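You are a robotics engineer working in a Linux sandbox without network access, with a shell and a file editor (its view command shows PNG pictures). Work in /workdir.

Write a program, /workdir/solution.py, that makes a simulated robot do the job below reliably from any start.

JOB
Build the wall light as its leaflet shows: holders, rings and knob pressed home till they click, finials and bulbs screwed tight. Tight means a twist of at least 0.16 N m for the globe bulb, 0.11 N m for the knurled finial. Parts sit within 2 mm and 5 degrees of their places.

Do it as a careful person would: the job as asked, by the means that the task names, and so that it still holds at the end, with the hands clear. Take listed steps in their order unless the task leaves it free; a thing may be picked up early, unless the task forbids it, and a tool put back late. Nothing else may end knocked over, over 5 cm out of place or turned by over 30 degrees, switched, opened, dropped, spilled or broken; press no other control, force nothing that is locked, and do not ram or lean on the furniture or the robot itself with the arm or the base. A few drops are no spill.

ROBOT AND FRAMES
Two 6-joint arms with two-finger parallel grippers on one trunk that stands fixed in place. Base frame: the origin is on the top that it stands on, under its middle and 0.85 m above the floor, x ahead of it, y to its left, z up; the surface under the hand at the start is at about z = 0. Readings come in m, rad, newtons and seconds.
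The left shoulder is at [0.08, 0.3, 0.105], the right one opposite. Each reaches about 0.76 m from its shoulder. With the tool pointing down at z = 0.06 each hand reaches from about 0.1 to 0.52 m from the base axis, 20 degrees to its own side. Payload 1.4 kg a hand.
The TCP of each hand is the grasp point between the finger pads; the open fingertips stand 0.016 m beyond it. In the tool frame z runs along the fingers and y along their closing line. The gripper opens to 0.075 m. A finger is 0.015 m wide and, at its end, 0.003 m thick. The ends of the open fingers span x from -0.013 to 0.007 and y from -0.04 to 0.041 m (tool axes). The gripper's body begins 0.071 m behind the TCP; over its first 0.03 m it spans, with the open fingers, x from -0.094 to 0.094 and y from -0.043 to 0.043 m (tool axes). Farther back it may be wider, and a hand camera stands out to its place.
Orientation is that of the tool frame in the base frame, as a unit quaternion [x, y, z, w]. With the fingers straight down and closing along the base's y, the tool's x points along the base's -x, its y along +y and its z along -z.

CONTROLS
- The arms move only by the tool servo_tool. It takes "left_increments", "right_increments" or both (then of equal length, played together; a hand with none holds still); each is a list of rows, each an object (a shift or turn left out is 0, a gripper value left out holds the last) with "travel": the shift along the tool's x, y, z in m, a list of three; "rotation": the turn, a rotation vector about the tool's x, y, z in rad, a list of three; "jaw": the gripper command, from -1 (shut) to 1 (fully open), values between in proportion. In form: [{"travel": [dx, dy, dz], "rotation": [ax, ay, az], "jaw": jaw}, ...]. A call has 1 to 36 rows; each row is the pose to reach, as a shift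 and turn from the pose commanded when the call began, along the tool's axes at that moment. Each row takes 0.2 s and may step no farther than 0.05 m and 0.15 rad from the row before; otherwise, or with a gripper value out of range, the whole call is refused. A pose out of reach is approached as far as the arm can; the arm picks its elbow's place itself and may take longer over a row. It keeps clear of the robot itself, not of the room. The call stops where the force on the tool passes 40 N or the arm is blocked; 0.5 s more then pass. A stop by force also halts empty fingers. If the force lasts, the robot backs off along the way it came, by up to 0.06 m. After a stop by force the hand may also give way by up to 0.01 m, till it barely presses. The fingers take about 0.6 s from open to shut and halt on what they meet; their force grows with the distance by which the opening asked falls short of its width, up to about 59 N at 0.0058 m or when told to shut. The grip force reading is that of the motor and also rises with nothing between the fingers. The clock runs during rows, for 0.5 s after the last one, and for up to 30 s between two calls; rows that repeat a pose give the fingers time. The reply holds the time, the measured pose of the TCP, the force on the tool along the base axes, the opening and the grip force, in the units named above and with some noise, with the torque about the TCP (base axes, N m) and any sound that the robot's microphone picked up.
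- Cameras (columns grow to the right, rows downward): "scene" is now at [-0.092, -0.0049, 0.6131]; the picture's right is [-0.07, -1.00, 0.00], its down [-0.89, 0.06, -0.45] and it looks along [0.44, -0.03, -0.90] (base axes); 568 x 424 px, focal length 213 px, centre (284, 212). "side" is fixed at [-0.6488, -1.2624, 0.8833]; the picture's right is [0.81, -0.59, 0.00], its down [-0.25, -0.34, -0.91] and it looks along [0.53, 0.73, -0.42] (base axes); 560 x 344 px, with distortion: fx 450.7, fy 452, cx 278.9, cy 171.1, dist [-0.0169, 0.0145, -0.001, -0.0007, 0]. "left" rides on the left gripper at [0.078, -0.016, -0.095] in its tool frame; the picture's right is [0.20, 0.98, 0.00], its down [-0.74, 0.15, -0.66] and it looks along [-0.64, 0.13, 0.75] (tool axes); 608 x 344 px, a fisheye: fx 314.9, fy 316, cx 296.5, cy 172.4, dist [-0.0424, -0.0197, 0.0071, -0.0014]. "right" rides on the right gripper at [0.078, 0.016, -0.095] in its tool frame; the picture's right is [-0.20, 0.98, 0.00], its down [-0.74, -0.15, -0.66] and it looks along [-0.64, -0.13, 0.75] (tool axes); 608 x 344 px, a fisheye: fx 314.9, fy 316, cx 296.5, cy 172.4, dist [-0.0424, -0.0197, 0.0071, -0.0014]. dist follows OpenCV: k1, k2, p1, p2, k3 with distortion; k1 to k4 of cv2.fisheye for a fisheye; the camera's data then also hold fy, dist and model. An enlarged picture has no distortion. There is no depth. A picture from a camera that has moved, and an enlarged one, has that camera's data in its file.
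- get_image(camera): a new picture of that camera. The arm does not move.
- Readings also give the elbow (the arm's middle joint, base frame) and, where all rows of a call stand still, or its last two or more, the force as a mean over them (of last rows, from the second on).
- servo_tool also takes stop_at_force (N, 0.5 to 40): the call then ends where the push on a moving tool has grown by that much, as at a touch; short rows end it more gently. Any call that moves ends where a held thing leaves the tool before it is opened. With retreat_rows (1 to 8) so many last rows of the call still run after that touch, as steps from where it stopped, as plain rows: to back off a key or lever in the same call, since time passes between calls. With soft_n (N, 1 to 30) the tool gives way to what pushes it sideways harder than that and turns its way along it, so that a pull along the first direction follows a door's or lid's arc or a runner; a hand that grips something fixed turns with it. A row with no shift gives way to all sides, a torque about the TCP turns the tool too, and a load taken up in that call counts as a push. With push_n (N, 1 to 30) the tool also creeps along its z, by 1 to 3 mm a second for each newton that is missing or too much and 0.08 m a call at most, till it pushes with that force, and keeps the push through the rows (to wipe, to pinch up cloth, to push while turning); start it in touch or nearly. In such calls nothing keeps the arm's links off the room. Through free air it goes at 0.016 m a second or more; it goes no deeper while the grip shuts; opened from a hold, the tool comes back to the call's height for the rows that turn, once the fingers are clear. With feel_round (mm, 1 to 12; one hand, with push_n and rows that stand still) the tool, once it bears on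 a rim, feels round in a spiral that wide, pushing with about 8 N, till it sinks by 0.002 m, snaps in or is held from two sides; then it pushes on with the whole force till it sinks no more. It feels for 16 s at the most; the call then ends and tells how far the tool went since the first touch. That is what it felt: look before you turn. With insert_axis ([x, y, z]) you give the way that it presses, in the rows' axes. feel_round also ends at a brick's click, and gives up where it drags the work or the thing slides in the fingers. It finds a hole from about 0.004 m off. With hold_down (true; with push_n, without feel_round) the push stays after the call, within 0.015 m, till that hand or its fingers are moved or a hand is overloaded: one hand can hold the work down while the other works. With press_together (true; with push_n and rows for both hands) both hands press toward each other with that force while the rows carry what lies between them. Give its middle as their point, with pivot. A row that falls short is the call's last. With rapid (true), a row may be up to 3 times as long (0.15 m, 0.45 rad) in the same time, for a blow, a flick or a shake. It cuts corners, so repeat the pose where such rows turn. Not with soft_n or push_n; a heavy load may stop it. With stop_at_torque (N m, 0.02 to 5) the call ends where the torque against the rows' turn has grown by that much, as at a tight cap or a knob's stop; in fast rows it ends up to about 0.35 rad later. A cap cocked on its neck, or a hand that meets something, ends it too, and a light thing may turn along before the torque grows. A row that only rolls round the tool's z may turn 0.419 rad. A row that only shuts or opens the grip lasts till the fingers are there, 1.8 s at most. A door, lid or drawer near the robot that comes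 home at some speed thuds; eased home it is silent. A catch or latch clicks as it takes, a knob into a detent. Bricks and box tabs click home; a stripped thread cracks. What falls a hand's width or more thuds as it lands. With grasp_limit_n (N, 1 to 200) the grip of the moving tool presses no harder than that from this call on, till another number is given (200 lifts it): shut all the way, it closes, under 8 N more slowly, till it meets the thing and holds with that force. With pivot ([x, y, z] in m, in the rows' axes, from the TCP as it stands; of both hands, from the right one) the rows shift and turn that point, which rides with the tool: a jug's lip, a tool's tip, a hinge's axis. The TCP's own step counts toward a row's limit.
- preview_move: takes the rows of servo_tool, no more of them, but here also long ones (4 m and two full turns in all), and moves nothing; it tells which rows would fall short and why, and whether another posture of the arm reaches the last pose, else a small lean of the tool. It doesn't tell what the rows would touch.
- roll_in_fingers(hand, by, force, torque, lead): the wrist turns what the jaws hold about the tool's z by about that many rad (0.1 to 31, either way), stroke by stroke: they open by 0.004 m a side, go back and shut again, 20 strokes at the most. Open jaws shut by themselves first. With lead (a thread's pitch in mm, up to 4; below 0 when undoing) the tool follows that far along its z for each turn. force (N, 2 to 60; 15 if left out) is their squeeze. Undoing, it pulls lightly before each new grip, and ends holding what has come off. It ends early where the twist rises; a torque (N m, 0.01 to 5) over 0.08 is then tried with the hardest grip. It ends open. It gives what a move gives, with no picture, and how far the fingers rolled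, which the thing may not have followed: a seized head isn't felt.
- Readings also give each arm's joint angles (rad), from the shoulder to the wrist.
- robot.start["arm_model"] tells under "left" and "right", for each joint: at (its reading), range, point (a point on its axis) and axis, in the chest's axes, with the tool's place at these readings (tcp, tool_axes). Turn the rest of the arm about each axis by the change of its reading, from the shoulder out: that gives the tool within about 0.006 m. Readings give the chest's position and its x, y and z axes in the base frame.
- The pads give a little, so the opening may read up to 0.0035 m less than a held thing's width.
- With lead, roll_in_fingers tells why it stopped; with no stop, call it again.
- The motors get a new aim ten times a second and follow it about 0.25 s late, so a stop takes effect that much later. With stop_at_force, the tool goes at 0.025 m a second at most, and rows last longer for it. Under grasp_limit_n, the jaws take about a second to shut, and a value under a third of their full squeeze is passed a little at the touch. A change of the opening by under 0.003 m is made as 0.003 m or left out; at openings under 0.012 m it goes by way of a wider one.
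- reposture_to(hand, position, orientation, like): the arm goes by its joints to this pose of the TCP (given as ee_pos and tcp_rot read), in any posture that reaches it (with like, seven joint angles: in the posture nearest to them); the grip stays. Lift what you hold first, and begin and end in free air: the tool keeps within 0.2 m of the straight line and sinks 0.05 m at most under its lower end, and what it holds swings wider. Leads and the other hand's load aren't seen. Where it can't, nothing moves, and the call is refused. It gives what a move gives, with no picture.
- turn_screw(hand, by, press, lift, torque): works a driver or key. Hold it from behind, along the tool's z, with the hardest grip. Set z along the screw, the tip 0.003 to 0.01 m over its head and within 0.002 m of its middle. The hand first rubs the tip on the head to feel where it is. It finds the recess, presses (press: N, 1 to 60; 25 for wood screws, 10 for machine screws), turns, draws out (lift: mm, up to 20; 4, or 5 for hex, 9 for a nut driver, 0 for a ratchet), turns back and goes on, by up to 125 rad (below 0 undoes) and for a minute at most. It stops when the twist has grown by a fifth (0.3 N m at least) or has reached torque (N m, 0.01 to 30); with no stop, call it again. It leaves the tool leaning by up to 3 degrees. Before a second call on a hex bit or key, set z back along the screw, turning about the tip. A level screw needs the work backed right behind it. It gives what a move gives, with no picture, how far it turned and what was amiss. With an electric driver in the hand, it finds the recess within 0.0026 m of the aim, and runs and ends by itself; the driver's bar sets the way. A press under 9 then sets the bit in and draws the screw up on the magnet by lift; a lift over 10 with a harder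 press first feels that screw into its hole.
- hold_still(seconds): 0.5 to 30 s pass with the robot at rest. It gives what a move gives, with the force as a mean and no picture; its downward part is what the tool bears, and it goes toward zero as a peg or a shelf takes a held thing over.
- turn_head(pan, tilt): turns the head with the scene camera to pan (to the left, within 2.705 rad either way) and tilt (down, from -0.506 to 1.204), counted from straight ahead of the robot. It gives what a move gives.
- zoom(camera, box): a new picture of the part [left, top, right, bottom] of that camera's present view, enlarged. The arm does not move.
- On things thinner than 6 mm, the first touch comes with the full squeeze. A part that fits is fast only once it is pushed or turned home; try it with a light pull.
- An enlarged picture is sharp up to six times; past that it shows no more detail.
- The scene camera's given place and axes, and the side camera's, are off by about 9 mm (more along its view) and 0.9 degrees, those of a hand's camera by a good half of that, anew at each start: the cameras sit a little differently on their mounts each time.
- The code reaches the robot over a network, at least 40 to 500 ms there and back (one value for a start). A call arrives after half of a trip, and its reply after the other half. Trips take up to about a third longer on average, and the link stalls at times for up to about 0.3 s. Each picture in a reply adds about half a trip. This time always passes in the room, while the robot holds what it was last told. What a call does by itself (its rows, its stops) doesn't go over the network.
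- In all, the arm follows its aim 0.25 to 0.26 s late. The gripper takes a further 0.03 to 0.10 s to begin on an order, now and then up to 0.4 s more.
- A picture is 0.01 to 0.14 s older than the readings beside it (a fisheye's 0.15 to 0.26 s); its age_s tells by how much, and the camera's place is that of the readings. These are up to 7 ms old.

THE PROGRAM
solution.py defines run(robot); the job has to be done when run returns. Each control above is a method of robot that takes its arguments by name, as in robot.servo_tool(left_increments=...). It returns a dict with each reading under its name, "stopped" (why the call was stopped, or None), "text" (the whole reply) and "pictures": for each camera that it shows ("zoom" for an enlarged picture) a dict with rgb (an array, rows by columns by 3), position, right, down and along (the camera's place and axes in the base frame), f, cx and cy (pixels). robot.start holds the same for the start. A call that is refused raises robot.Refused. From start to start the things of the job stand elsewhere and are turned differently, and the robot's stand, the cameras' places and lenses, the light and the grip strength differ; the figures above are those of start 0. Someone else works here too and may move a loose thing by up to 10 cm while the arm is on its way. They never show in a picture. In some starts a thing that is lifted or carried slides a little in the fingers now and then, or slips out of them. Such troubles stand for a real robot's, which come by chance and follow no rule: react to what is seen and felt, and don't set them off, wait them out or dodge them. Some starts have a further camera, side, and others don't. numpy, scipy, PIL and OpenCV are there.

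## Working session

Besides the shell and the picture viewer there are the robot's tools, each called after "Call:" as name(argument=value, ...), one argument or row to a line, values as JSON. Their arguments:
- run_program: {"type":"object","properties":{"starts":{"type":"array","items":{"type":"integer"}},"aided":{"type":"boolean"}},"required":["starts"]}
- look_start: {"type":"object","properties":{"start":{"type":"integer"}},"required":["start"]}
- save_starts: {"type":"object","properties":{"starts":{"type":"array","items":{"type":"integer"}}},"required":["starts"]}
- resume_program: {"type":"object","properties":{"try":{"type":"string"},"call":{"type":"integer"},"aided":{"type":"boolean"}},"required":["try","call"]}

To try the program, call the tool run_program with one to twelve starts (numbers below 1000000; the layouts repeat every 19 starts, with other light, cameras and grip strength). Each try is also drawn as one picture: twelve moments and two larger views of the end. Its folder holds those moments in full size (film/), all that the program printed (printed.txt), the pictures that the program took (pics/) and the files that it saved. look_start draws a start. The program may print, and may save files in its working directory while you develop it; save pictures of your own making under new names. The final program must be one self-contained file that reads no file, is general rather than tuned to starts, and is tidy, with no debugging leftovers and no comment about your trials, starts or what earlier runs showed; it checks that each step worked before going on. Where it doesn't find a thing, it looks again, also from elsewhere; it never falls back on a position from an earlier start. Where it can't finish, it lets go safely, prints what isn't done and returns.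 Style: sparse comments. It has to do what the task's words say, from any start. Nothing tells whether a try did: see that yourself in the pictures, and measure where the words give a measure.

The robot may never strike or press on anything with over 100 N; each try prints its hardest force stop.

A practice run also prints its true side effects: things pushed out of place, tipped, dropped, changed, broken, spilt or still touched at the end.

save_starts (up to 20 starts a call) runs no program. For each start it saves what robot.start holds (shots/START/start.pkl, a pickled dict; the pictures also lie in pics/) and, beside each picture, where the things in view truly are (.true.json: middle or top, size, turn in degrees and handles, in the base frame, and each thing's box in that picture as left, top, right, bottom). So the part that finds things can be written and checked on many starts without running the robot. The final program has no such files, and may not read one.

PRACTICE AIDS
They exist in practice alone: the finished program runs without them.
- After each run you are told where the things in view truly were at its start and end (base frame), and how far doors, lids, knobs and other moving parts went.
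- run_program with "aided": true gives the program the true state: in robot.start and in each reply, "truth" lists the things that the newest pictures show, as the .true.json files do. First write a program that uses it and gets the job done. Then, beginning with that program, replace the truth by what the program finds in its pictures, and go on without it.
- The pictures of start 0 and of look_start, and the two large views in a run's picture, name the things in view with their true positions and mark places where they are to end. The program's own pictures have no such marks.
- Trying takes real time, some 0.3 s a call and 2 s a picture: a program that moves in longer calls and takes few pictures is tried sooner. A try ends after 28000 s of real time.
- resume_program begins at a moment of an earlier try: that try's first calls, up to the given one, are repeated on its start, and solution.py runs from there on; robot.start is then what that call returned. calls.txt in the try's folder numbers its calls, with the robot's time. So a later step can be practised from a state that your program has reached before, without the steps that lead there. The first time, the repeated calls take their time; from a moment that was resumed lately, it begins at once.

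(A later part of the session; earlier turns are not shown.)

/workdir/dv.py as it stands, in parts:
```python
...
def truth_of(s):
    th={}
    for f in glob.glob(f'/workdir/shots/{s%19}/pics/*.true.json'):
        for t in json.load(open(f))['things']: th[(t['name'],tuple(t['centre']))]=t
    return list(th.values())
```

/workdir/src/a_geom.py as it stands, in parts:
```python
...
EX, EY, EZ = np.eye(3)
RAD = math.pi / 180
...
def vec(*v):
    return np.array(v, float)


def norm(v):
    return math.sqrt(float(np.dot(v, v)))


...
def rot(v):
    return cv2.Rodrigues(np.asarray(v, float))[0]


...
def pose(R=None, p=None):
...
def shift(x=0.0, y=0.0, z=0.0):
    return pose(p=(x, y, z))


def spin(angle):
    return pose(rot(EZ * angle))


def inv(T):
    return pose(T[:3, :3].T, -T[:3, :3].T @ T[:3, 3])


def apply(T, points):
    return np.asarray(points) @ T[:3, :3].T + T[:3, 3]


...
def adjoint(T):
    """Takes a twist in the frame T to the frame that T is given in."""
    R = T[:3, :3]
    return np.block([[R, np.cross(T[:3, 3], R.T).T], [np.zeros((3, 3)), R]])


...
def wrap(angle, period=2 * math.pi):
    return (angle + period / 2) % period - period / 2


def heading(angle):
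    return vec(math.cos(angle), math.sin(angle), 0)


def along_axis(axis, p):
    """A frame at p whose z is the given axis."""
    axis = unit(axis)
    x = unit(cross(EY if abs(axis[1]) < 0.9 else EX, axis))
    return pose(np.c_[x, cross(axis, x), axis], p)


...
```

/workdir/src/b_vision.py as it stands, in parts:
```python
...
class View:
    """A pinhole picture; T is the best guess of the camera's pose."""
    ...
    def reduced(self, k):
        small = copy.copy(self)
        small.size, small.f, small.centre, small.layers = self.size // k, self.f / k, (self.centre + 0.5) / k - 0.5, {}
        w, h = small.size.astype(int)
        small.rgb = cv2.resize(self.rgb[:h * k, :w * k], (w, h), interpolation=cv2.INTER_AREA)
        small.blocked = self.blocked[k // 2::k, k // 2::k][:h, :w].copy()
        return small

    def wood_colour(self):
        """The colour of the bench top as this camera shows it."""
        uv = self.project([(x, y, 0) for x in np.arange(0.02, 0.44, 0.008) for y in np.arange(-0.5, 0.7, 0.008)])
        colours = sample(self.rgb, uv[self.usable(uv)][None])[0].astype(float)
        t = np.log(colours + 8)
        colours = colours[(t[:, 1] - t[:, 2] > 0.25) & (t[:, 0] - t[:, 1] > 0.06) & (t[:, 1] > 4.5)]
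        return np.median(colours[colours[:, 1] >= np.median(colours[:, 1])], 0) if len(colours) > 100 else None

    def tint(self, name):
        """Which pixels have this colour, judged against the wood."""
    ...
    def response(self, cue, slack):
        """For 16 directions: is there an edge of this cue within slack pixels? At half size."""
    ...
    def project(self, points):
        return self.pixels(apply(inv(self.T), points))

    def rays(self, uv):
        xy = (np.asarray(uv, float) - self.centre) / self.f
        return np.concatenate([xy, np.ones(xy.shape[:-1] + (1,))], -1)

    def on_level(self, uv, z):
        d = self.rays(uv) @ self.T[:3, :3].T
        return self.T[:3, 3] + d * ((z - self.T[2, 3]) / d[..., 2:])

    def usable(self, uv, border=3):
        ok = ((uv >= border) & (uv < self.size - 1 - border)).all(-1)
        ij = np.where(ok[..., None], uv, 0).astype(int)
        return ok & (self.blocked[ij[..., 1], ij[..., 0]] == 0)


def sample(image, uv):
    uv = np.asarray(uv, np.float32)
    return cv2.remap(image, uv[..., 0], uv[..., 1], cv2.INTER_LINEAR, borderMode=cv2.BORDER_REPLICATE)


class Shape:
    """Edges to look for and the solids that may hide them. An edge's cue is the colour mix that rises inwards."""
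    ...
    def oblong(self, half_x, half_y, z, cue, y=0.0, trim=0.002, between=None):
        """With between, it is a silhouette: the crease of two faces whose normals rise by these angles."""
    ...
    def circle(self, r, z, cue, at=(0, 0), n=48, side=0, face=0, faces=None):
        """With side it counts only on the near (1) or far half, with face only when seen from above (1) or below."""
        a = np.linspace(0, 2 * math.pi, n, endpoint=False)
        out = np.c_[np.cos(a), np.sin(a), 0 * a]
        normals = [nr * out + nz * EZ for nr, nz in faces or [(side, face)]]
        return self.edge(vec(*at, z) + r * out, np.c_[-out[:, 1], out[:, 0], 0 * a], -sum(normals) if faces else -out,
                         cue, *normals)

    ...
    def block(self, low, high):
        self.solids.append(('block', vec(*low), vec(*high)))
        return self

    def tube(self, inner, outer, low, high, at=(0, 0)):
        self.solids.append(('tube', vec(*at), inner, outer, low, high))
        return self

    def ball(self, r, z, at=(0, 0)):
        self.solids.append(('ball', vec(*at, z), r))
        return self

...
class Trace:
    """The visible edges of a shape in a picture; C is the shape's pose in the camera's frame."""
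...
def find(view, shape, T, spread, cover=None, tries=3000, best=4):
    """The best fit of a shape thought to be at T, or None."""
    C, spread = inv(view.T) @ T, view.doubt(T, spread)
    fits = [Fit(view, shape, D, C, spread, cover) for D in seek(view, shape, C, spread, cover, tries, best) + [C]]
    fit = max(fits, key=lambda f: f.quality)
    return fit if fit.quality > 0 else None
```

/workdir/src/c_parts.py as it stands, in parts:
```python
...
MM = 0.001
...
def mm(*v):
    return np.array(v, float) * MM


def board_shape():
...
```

View /workdir/tmp/a.png

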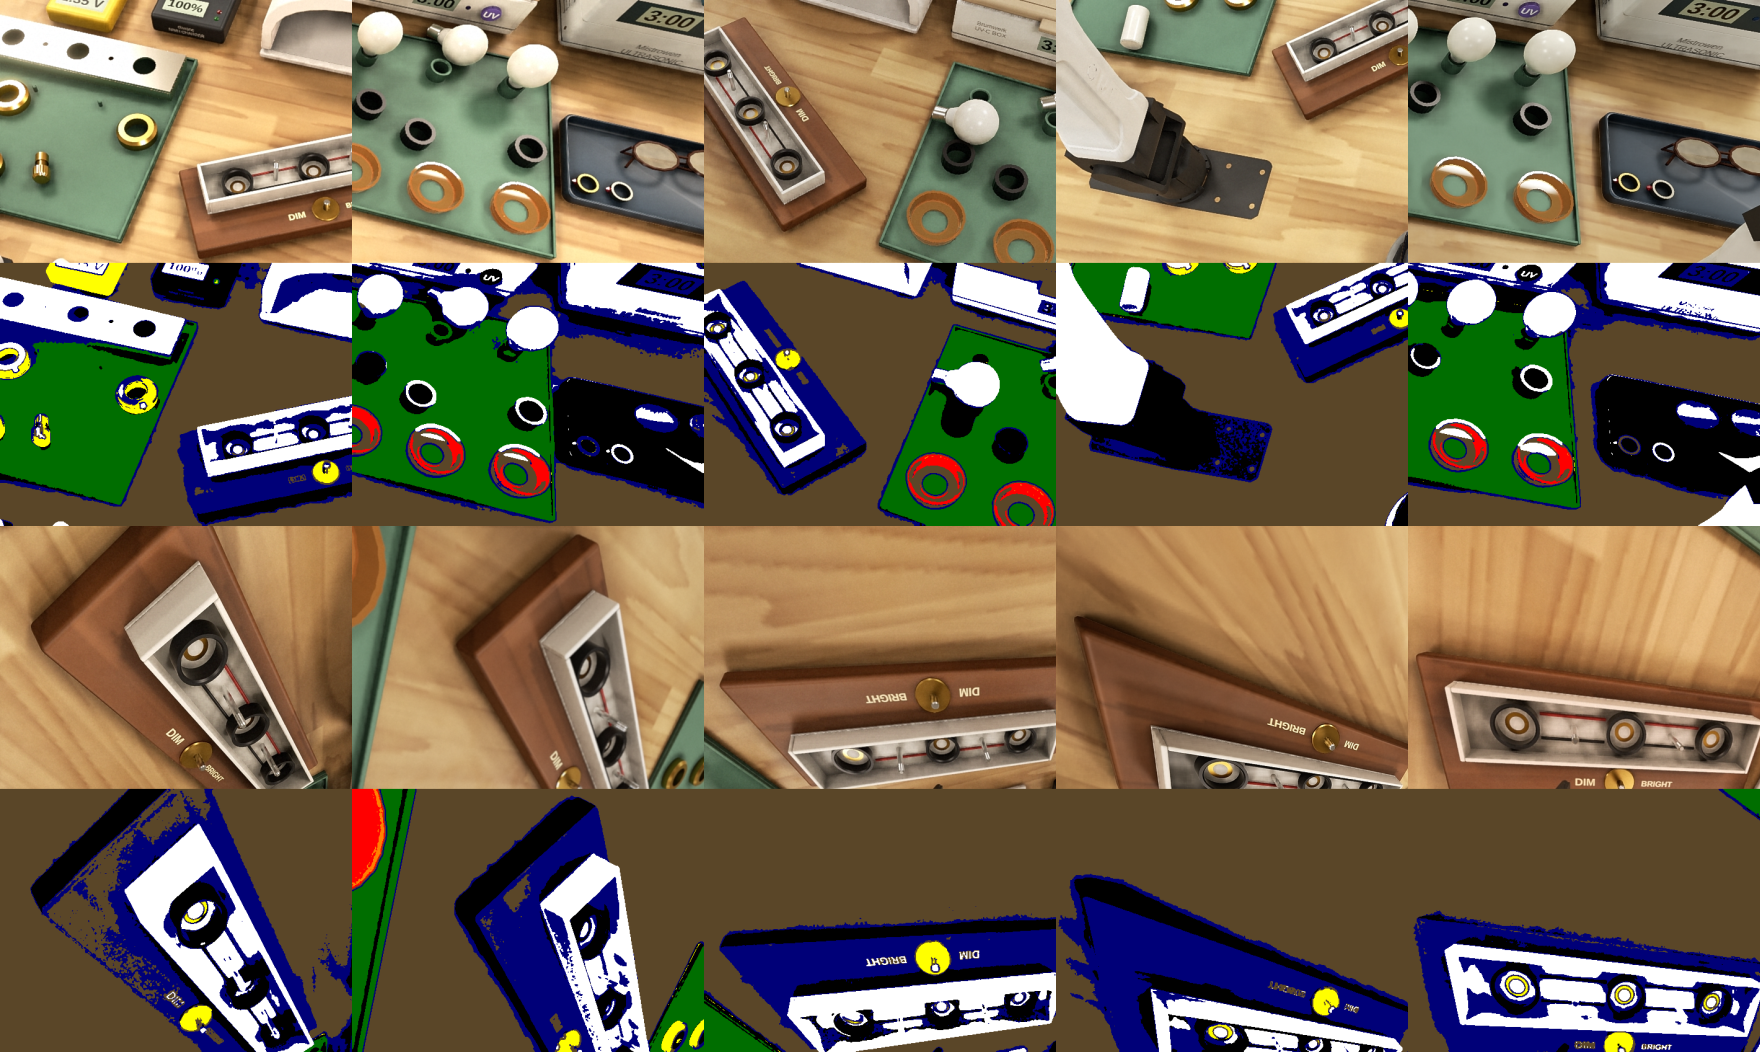

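```bash
cd /workdir && cat >> src/c_parts.py <<'EOF'


class Kind:
    """A round part: z runs up its axis from its foot; drums (r, low, high) bound it; it is gripped at grip."""

    def __init__(self, name, count, tint, shape, drums, grip, width, bore=0.0, lies=(), squeeze=25):
        self.name, self.count, self.tint, self.shape, self.squeeze = name, count, tint, shape, squeeze
        self.drums, self.grip, self.width, self.bore, self.lies = mm(*drums), grip * MM, width * MM, bore * MM, lies
        self.radius, self.height = self.drums[:, 0].max(), self.drums[:, 2].max()
        self.middle = self.grip if name in ('bulb', 'finial') else self.height / 2
        around = np.array([heading(a) for a in np.arange(16) * math.pi / 8])
        self.rim = np.concatenate([r * around + EZ * z for r, low, high in self.drums for z in (low, high)])
        self.flesh = ((self.radius + self.bore) / 2 * around + EZ * self.height * 0.7 if bore else
                      np.concatenate([0.4 * r * around[::4] + EZ * (low + s * (high - low))
                                      for r, low, high in self.drums for s in (0.3, 0.7) if r > 0.5 * self.radius]))

    def resting(self, xy, floor, tilt=0.0, yaw=0.0):
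        """Its pose on a floor, with its middle over xy."""
        T = along_axis(heading(yaw) * math.sin(tilt) + EZ * math.cos(tilt), (*xy, 0)) @ shift(z=-self.middle)
        return shift(z=floor - apply(T, self.rim)[:, 2].min()) @ T

    def centre(self, T):
        return apply(T, EZ * self.middle)

    def spread(self, T, side, up, turn, tilt):
        """Twists for a shift, a turn about the vertical and a tilt, all about its middle."""
        return adjoint(inv(T) @ pose(p=self.centre(T))) * vec(side, side, up, tilt, tilt, turn)


def bulb_shape():
    a = np.linspace(-1.03, math.pi / 2, 12)
    s = Shape().outline(mm((7.9, 17), (12.3, 29.4)), BLUE).outline(np.c_[0.024 * np.cos(a), 0.05 + 0.024 * np.sin(a)], BLUE)
    s.circle(0.0079, 0.017, ANY, n=30, side=1).outline(mm((0, 1), (7.7, 1), (7.7, 17)), ANY, step=0.0028)
    return s.ball(0.0238, 0.05).tube(0, 0.0079, 0.001, 0.03)


def plate_shape():
    s = Shape().oblong(0.12, 0.028, 0.016, ANY).block(mm(-120, -28, 0), mm(120, 28, 16))
    for x in (-0.08, 0, 0.08):
        s.circle(0.0131, 0.016, ANY, (x, 0), 60)
    return s.circle(0.0032, 0.016, ANY, (-0.04, 0), 16).circle(0.0032, 0.016, ANY, (0.04, 0), 16)


HOLDER = Kind('holder', 3, 'white', Shape().outline(mm((0, 0), (10.8, 0), (12.5, 1.7), (12.5, 50.6), (0, 50.6)), BLUE)
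              .circle(0.0088, 0.0497, -BLUE, n=36, face=1).tube(0, 0.0125, 0.0017, 0.0497),
              [(12.5, 0, 50.6)], 38, 25, lies=(90,))
FINIAL = Kind('finial', 2, 'brass', Shape().outline(mm((0, 0), (6.9, 0), (6.9, 11), (4.9, 11), (4.9, 19), (8.9, 20),
                                                       (8.9, 30), (7, 32), (0, 32)), WARM, step=0.0008)
              .tube(0, 0.0069, 0, 0.011).tube(0, 0.0049, 0, 0.032).tube(0, 0.0089, 0.02, 0.03),
              [(7, 0, 11), (5, 11, 19), (9, 19, 32)], 25, 18, lies=(86,))
ROSETTE = Kind('rosette', 3, 'brass', Shape().outline(mm((0, 0), (21.95, 0), (21.95, 8.7), (19.1, 11.9), (0, 11.9)), WARM)
               .circle(0.02195, 0.0087, ANY, n=80, side=1).circle(0.0131, 0.0119, ANY, n=60, face=1)
               .tube(0.0131, 0.02195, 0, 0.0087), [(22, 0, 12)], 5.5, 44, bore=13.1)
SHADE = Kind('shade', 3, 'amber', Shape().outline(mm((0, 0), (25, 0), (29, 13.2), (0, 13.2)), ORANGE)
             .circle(0.0132, 0, -ORANGE, n=60, side=-1).circle(0.0132, 0.002, -ORANGE, n=60, side=1),
             [(26, 0, 7), (29, 7, 14)], 11, 58, bore=13.2, squeeze=14)
RING = Kind('ring', 3, 'black', Shape().outline(mm((0, 0), (16.85, 0), (16.85, 15.8), (0, 15.8)), -GREY)
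            .circle(0.0128, 0.0158, ANY, n=60, face=1).circle(0.01685, 0.0158, ANY, n=70, side=1)
            .tube(0.0128, 0.01685, 0, 0.0158), [(17, 0, 16)], 10, 34, bore=12.8)
BULB = Kind('bulb', 3, 'white', bulb_shape(), [(8, 0, 17), (11, 17, 28), (18, 29, 66), (22.5, 41.5, 58.5), (24, 49, 51),
                                               (9, 60, 73)], 50, 48, lies=(71, 90), squeeze=14)
KNOB = Kind('knob', 1, 'black', Shape().outline(mm((0, 0), (10, 0), (10, 16), (0, 16)), -GREY, step=0.0008)
            .tube(0, 0.01, 0, 0.016), [(10, 0, 16)], 10, 20, lies=(90,))
PLATE = Kind('plate', 1, None, plate_shape(), [(28, 0, 16)], 10, 56)
CUP = Kind('cup', 3, 'green', Shape().circle(0.0118, 0.0153, GREY, n=60, side=1).circle(0.0089, 0.0153, -GREY, n=50)
           .tube(0.0089, 0.0118, 0, 0.0153), [(12, 0, 15.5)], 10, 24, bore=8.9)
PLATE.rim = mm(*[(x, y, z) for x in range(-120, 121, 15) for y in (-28, 28) for z in (0, 16)])
ROUND_KINDS = HOLDER, FINIAL, ROSETTE, SHADE, RING, BULB, KNOB
BOARD = board_shape()


def tint_share(view, kind, T):
    uv = view.project(apply(T, kind.flesh))
    ij = uv[view.usable(uv)].round().astype(int)
    return view.tint(kind.tint)[ij[:, 1], ij[:, 0]].mean() if len(ij) else 0.0


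def slide(view, shape, T, reach):
    """The best edge score of a shape near T, and the picture shift that gives it."""
    trace = Trace(view, shape, inv(view.T) @ T, clip=False)
    pick = np.linspace(0, len(trace.uv) - 1, 70).astype(int)
    ways = np.round(np.arctan2(trace.normal[pick, 1], trace.normal[pick, 0]) / (math.pi / 8)).astype(int) % 16
    n, (w, h) = int(reach / 2) + 1, view.size.astype(int) // 2
    total = np.zeros((2 * n + 1, 2 * n + 1), np.int32)
    for (u, v), way, cue in zip(((trace.uv[pick] + 1) / 2).astype(int) - n, ways, trace.cues[pick]):
        patch = view.response(cue, 2)[way, max(v, 0):max(0, v + 2 * n + 1), max(u, 0):max(0, u + 2 * n + 1)]
        total[max(-v, 0):max(-v, 0) + patch.shape[0], max(-u, 0):max(-u, 0) + patch.shape[1]] += patch
    v, u = np.unravel_index(cv2.blur(total, (2, 2)).argmax(), total.shape)
    return total[v, u] / (255 * len(pick)), 2 * vec(u - n - 0.5, v - n - 0.5)


def rest_fit(view, kind, T, side=0.002, cover=None, tries=300):
    """The fit of a part that rests near T, with a score that also counts its colour."""
    lying = T[2, 2] < 0.9
    tilt = (0.15 if kind is BULB else 0.06) if lying else 0.05 if kind is BULB else 0.004
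    turn = 0.15 if lying else 0.03 if kind is PLATE else 1e-4
    fit = find(view, kind.shape, T, kind.spread(T, side, 0.002, turn, tilt), cover, tries, best=2)
    if fit:
        fit.score = fit.quality * (min(1, 0.3 + 1.2 * tint_share(view, kind, fit.T)) if kind.tint else 1)
    return fit


def spot(view, kind, floor, allowed, least=0.4):
    """Fits of the parts of a kind in a view; floor(xy) is the height they rest on, allowed(xy) where they may be."""
    px = view.f / norm(view.on_level(view.size / 2, 0.01) - view.T[:3, 3])
    small = view.layers.setdefault('small', view.reduced(max(1, int(px / 1250))))
    px *= small.f / view.f
    grid = np.stack(np.meshgrid(*(np.arange(0, n, 4) for n in small.size)), -1)
    region = allowed(small.on_level(grid, min(kind.radius, kind.middle))[..., :2]) & (small.rays(grid) @ small.T[2, :3] < 0)
    mask = small.tint(kind.tint) & (small.blocked == 0)
    mask = (mask * cv2.resize(region.astype(np.uint8), mask.shape[::-1], interpolation=cv2.INTER_NEAREST)).astype(np.float32)
    size = px * max(kind.radius, 0.4 * kind.height if kind is not BULB else 0)
    turns = 8 if kind is KNOB else 16
    postures = [(0, 0)] + [(t * RAD, k * 2 * math.pi / turns) for t in kind.lies for k in range(turns)]
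    found = []
    for _ in range(9):
        density = cv2.blur(cv2.blur(mask, (int(1.6 * size) | 1,) * 2), (int(size) | 1,) * 2)
        _, peak, _, uv = cv2.minMaxLoc(density)
        if peak < 0.1:
            break

        def placed(uv, tilt, yaw):
            height = kind.centre(kind.resting((0, 0), 0, tilt, yaw))[2]
            level = floor(small.on_level(uv, height + 0.003)[:2])
            return kind.resting(small.on_level(uv, height + level)[:2], level, tilt, yaw)

        trials = [(*slide(small, kind.shape, placed(uv, *p), 0.7 * size + 4), p) for p in postures]
        trials = [t for t in sorted(trials, key=lambda t: -t[0])[:3] if t[0] > 0.3]
        fits = [rest_fit(small, kind, placed(uv + move, *p)) for _, move, p in trials]
        fit = max(filter(None, fits), key=lambda f: f.score, default=None)
        cv2.circle(mask, uv, int(0.9 * size), 0, -1)
        if fit and fit.score > least and allowed(kind.centre(fit.T)[:2]):
            outline = cv2.convexHull(small.project(apply(fit.T, kind.rim)).astype(np.int32))
            cv2.fillConvexPoly(mask, outline, 0)
            cv2.polylines(mask, [outline], True, 0, 5)
            found.append(fit)
    return found


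def plan_match(view, channels, z, patches, yaws, best=3):
    """Poses at which a pattern of (channel, worth, x, y, half x, half y) patches best matches the bench seen from above."""
    cell = 0.004
    xs, ys = np.arange(-0.1, 0.66, cell), np.arange(-0.8, 0.95, cell)
    uv = view.project(np.stack(np.meshgrid(xs, ys, [z], indexing='ij'), -1)[:, :, 0])
    maps = [np.where(view.usable(uv), sample(c.astype(np.float32), uv), np.float32(0.4)) for c in channels]
    offsets = np.stack(np.meshgrid(*[np.arange(-42, 43) * cell] * 2, indexing='ij'), -1)
    found = []
    for yaw in yaws:
        local, kernels = offsets @ rot(EZ * yaw)[:2, :2], np.zeros((len(maps), 85, 85), np.float32)
        for channel, worth, x, y, half_x, half_y in patches:
            inside = (abs(local - (x, y)) <= (half_x, half_y)).all(-1)
            kernels[channel] += worth * inside / inside.sum()
        score = sum(cv2.filter2D(m, -1, k) for m, k in zip(maps, kernels))[45:-45]
        _, value, _, (j, i) = cv2.minMaxLoc(score)
        found.append((value, shift(xs[i + 45], ys[j]) @ spin(yaw)))
    return [T for _, T in sorted(found, key=lambda f: -f[0])[:best]]


def board_guesses(view):
    bare = view.tint('wood') | view.tint('green')
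    channels = bare, view.tint('white'), ~(bare | view.tint('white') | view.tint('black'))
    patches = [(0, -1, 0, 0, 0.133, 0.048), (1, 1, 0, 0.013, 0.115, 0.022), (2, 1, 0, -0.033, 0.13, 0.014),
               (2, 0.25, 0.126, 0, 0.007, 0.046), (2, 0.25, -0.126, 0, 0.007, 0.046),
               (0, 0.3, 0, -0.068, 0.13, 0.01), (0, 0.3, 0, 0.068, 0.13, 0.01)]
    return plan_match(view, channels, 0.022, patches, np.arange(0, 360, 6) * RAD, 6)


def plate_guesses(view):
    channels = ~(view.tint('wood') | view.tint('green')) | view.tint('white'), view.tint('black') | view.tint('green')
    patches = [(0, 1, 0, 0, 0.118, 0.026), (0, -0.3, 0, 0.046, 0.12, 0.008), (0, -0.3, 0, -0.046, 0.12, 0.008),
               (1, -1, 0, 0, 0.118, 0.026)] + [(1, 0.4, x, 0, 0.009, 0.009) for x in (-0.08, 0, 0.08)]
    return plan_match(view, channels, 0.02, patches, np.arange(0, 180, 5) * RAD)
EOF
cat > t_spot.py <<'EOF'
exec(open('dv.py').read())
for s in range(19):
    v=View(pickle.load(open(f'shots/{s}/start.pkl','rb'))['pictures']['scene']); v.wood=v.wood_colour(); t=time.time()
    g=board_guesses(v); b=[t for t in truth_of(s) if t['name']=='light backboard'][0]
    p=plate_guesses(v); pl=[t for t in truth_of(s) if t['name']=='cover plate'][0]
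    print(s,[(int(norm(T[:2,3]-b['centre'][:2])*1e3),int(wrap(math.atan2(T[1,0],T[0,0])-b['yaw']*RAD)/RAD)) for T in g[:4]],[int(norm(T[:2,3]-pl['centre'][:2])*1e3) for T in p],'%.2f'%(time.time()-t))
EOF
OMP_NUM_THREADS=1 python3 t_spot.py
```

```text
0 [(211, -24), (32, 0), (209, -18), (207, -30)] [506, 502, 506] 1.35
1 [(21, -2), (21, 4), (25, -8), (726, -56)] [311, 313, 311] 1.33
2 [(11, 2), (11, -3), (8, 9), (11, -9)] [528, 516, 583] 1.31
3 [(10, 0), (16, 4), (360, -109), (353, -115)] [295, 293, 959] 1.31
4 [(13, -176), (9, 178), (761, 166), (7, 4)] [109, 426, 952] 1.33
5 [(14, 0), (16, -5), (14, 6), (17, -11)] [292, 292, 579] 1.28
6 [(9, 4), (9, -2), (13, 9), (9, -8)] [293, 296, 296] 1.37
7 [(16, -3), (16, 2), (13, -9), (19, 8)] [649, 653, 649] 1.34
8 [(354, 152), (357, 158), (347, 146), (2, -3)] [121, 318, 9] 1.36
9 [(1, 0), (282, -102), (282, -96), (282, -108)] [563, 166, 563] 1.35
10 [(13, 1), (307, 7), (11, -4), (305, 13)] [932, 294, 934] 1.36
11 [(24, 0), (24, 4), (27, -6), (27, 178)] [636, 640, 636] 1.34
12 [(16, 0), (16, -5), (5, 180), (8, 173)] [862, 426, 426] 1.39
13 [(20, 2), (20, -3), (349, -63), (225, -135)] [338, 632, 633] 1.35
14 [(11, 1), (7, -4), (7, -179), (15, 6)] [838, 835, 832] 1.39
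15 [(6, 2), (10, -4), (3, 8), (95, -10)] [542, 545, 545] 1.32
16 [(9, -1), (14, -6), (12, 4), (20, -13)] [428, 668, 91] 1.37
17 [(10, 0), (9, -6), (9, 5), (10, -180)] [583, 513, 509] 1.35
18 [(9, 0), (9, -6), (6, 5), (10, -180)] [538, 312, 347] 1.32
```

```bash
cd /workdir; ls; ls src; wc -l src/*.py
```

```text
ba.py
dev_base.py
dv.py
exp.py
mont.py
pics
runs
shots
show.py
solution.py
src
start0
t_b4.py
t_bd.py
t_board.py
t_board2.py
t_board3.py
t_cal.py
t_cal2.py
t_cal3.py
t_cal4.py
t_cal5.py
t_col.py
t_dims.py
t_fing.py
t_fing2.py
t_grip.py
t_k2.py
t_kin.py
t_lag.py
t_parts.py
t_spot.py
t_v.py
tmp
a_geom.py
b_vision.py
c_parts.py
d_arm.py
e_space.py
  189 src/a_geom.py
  353 src/b_vision.py
  221 src/c_parts.py
  153 src/d_arm.py
  121 src/e_space.py
 1037 total
```

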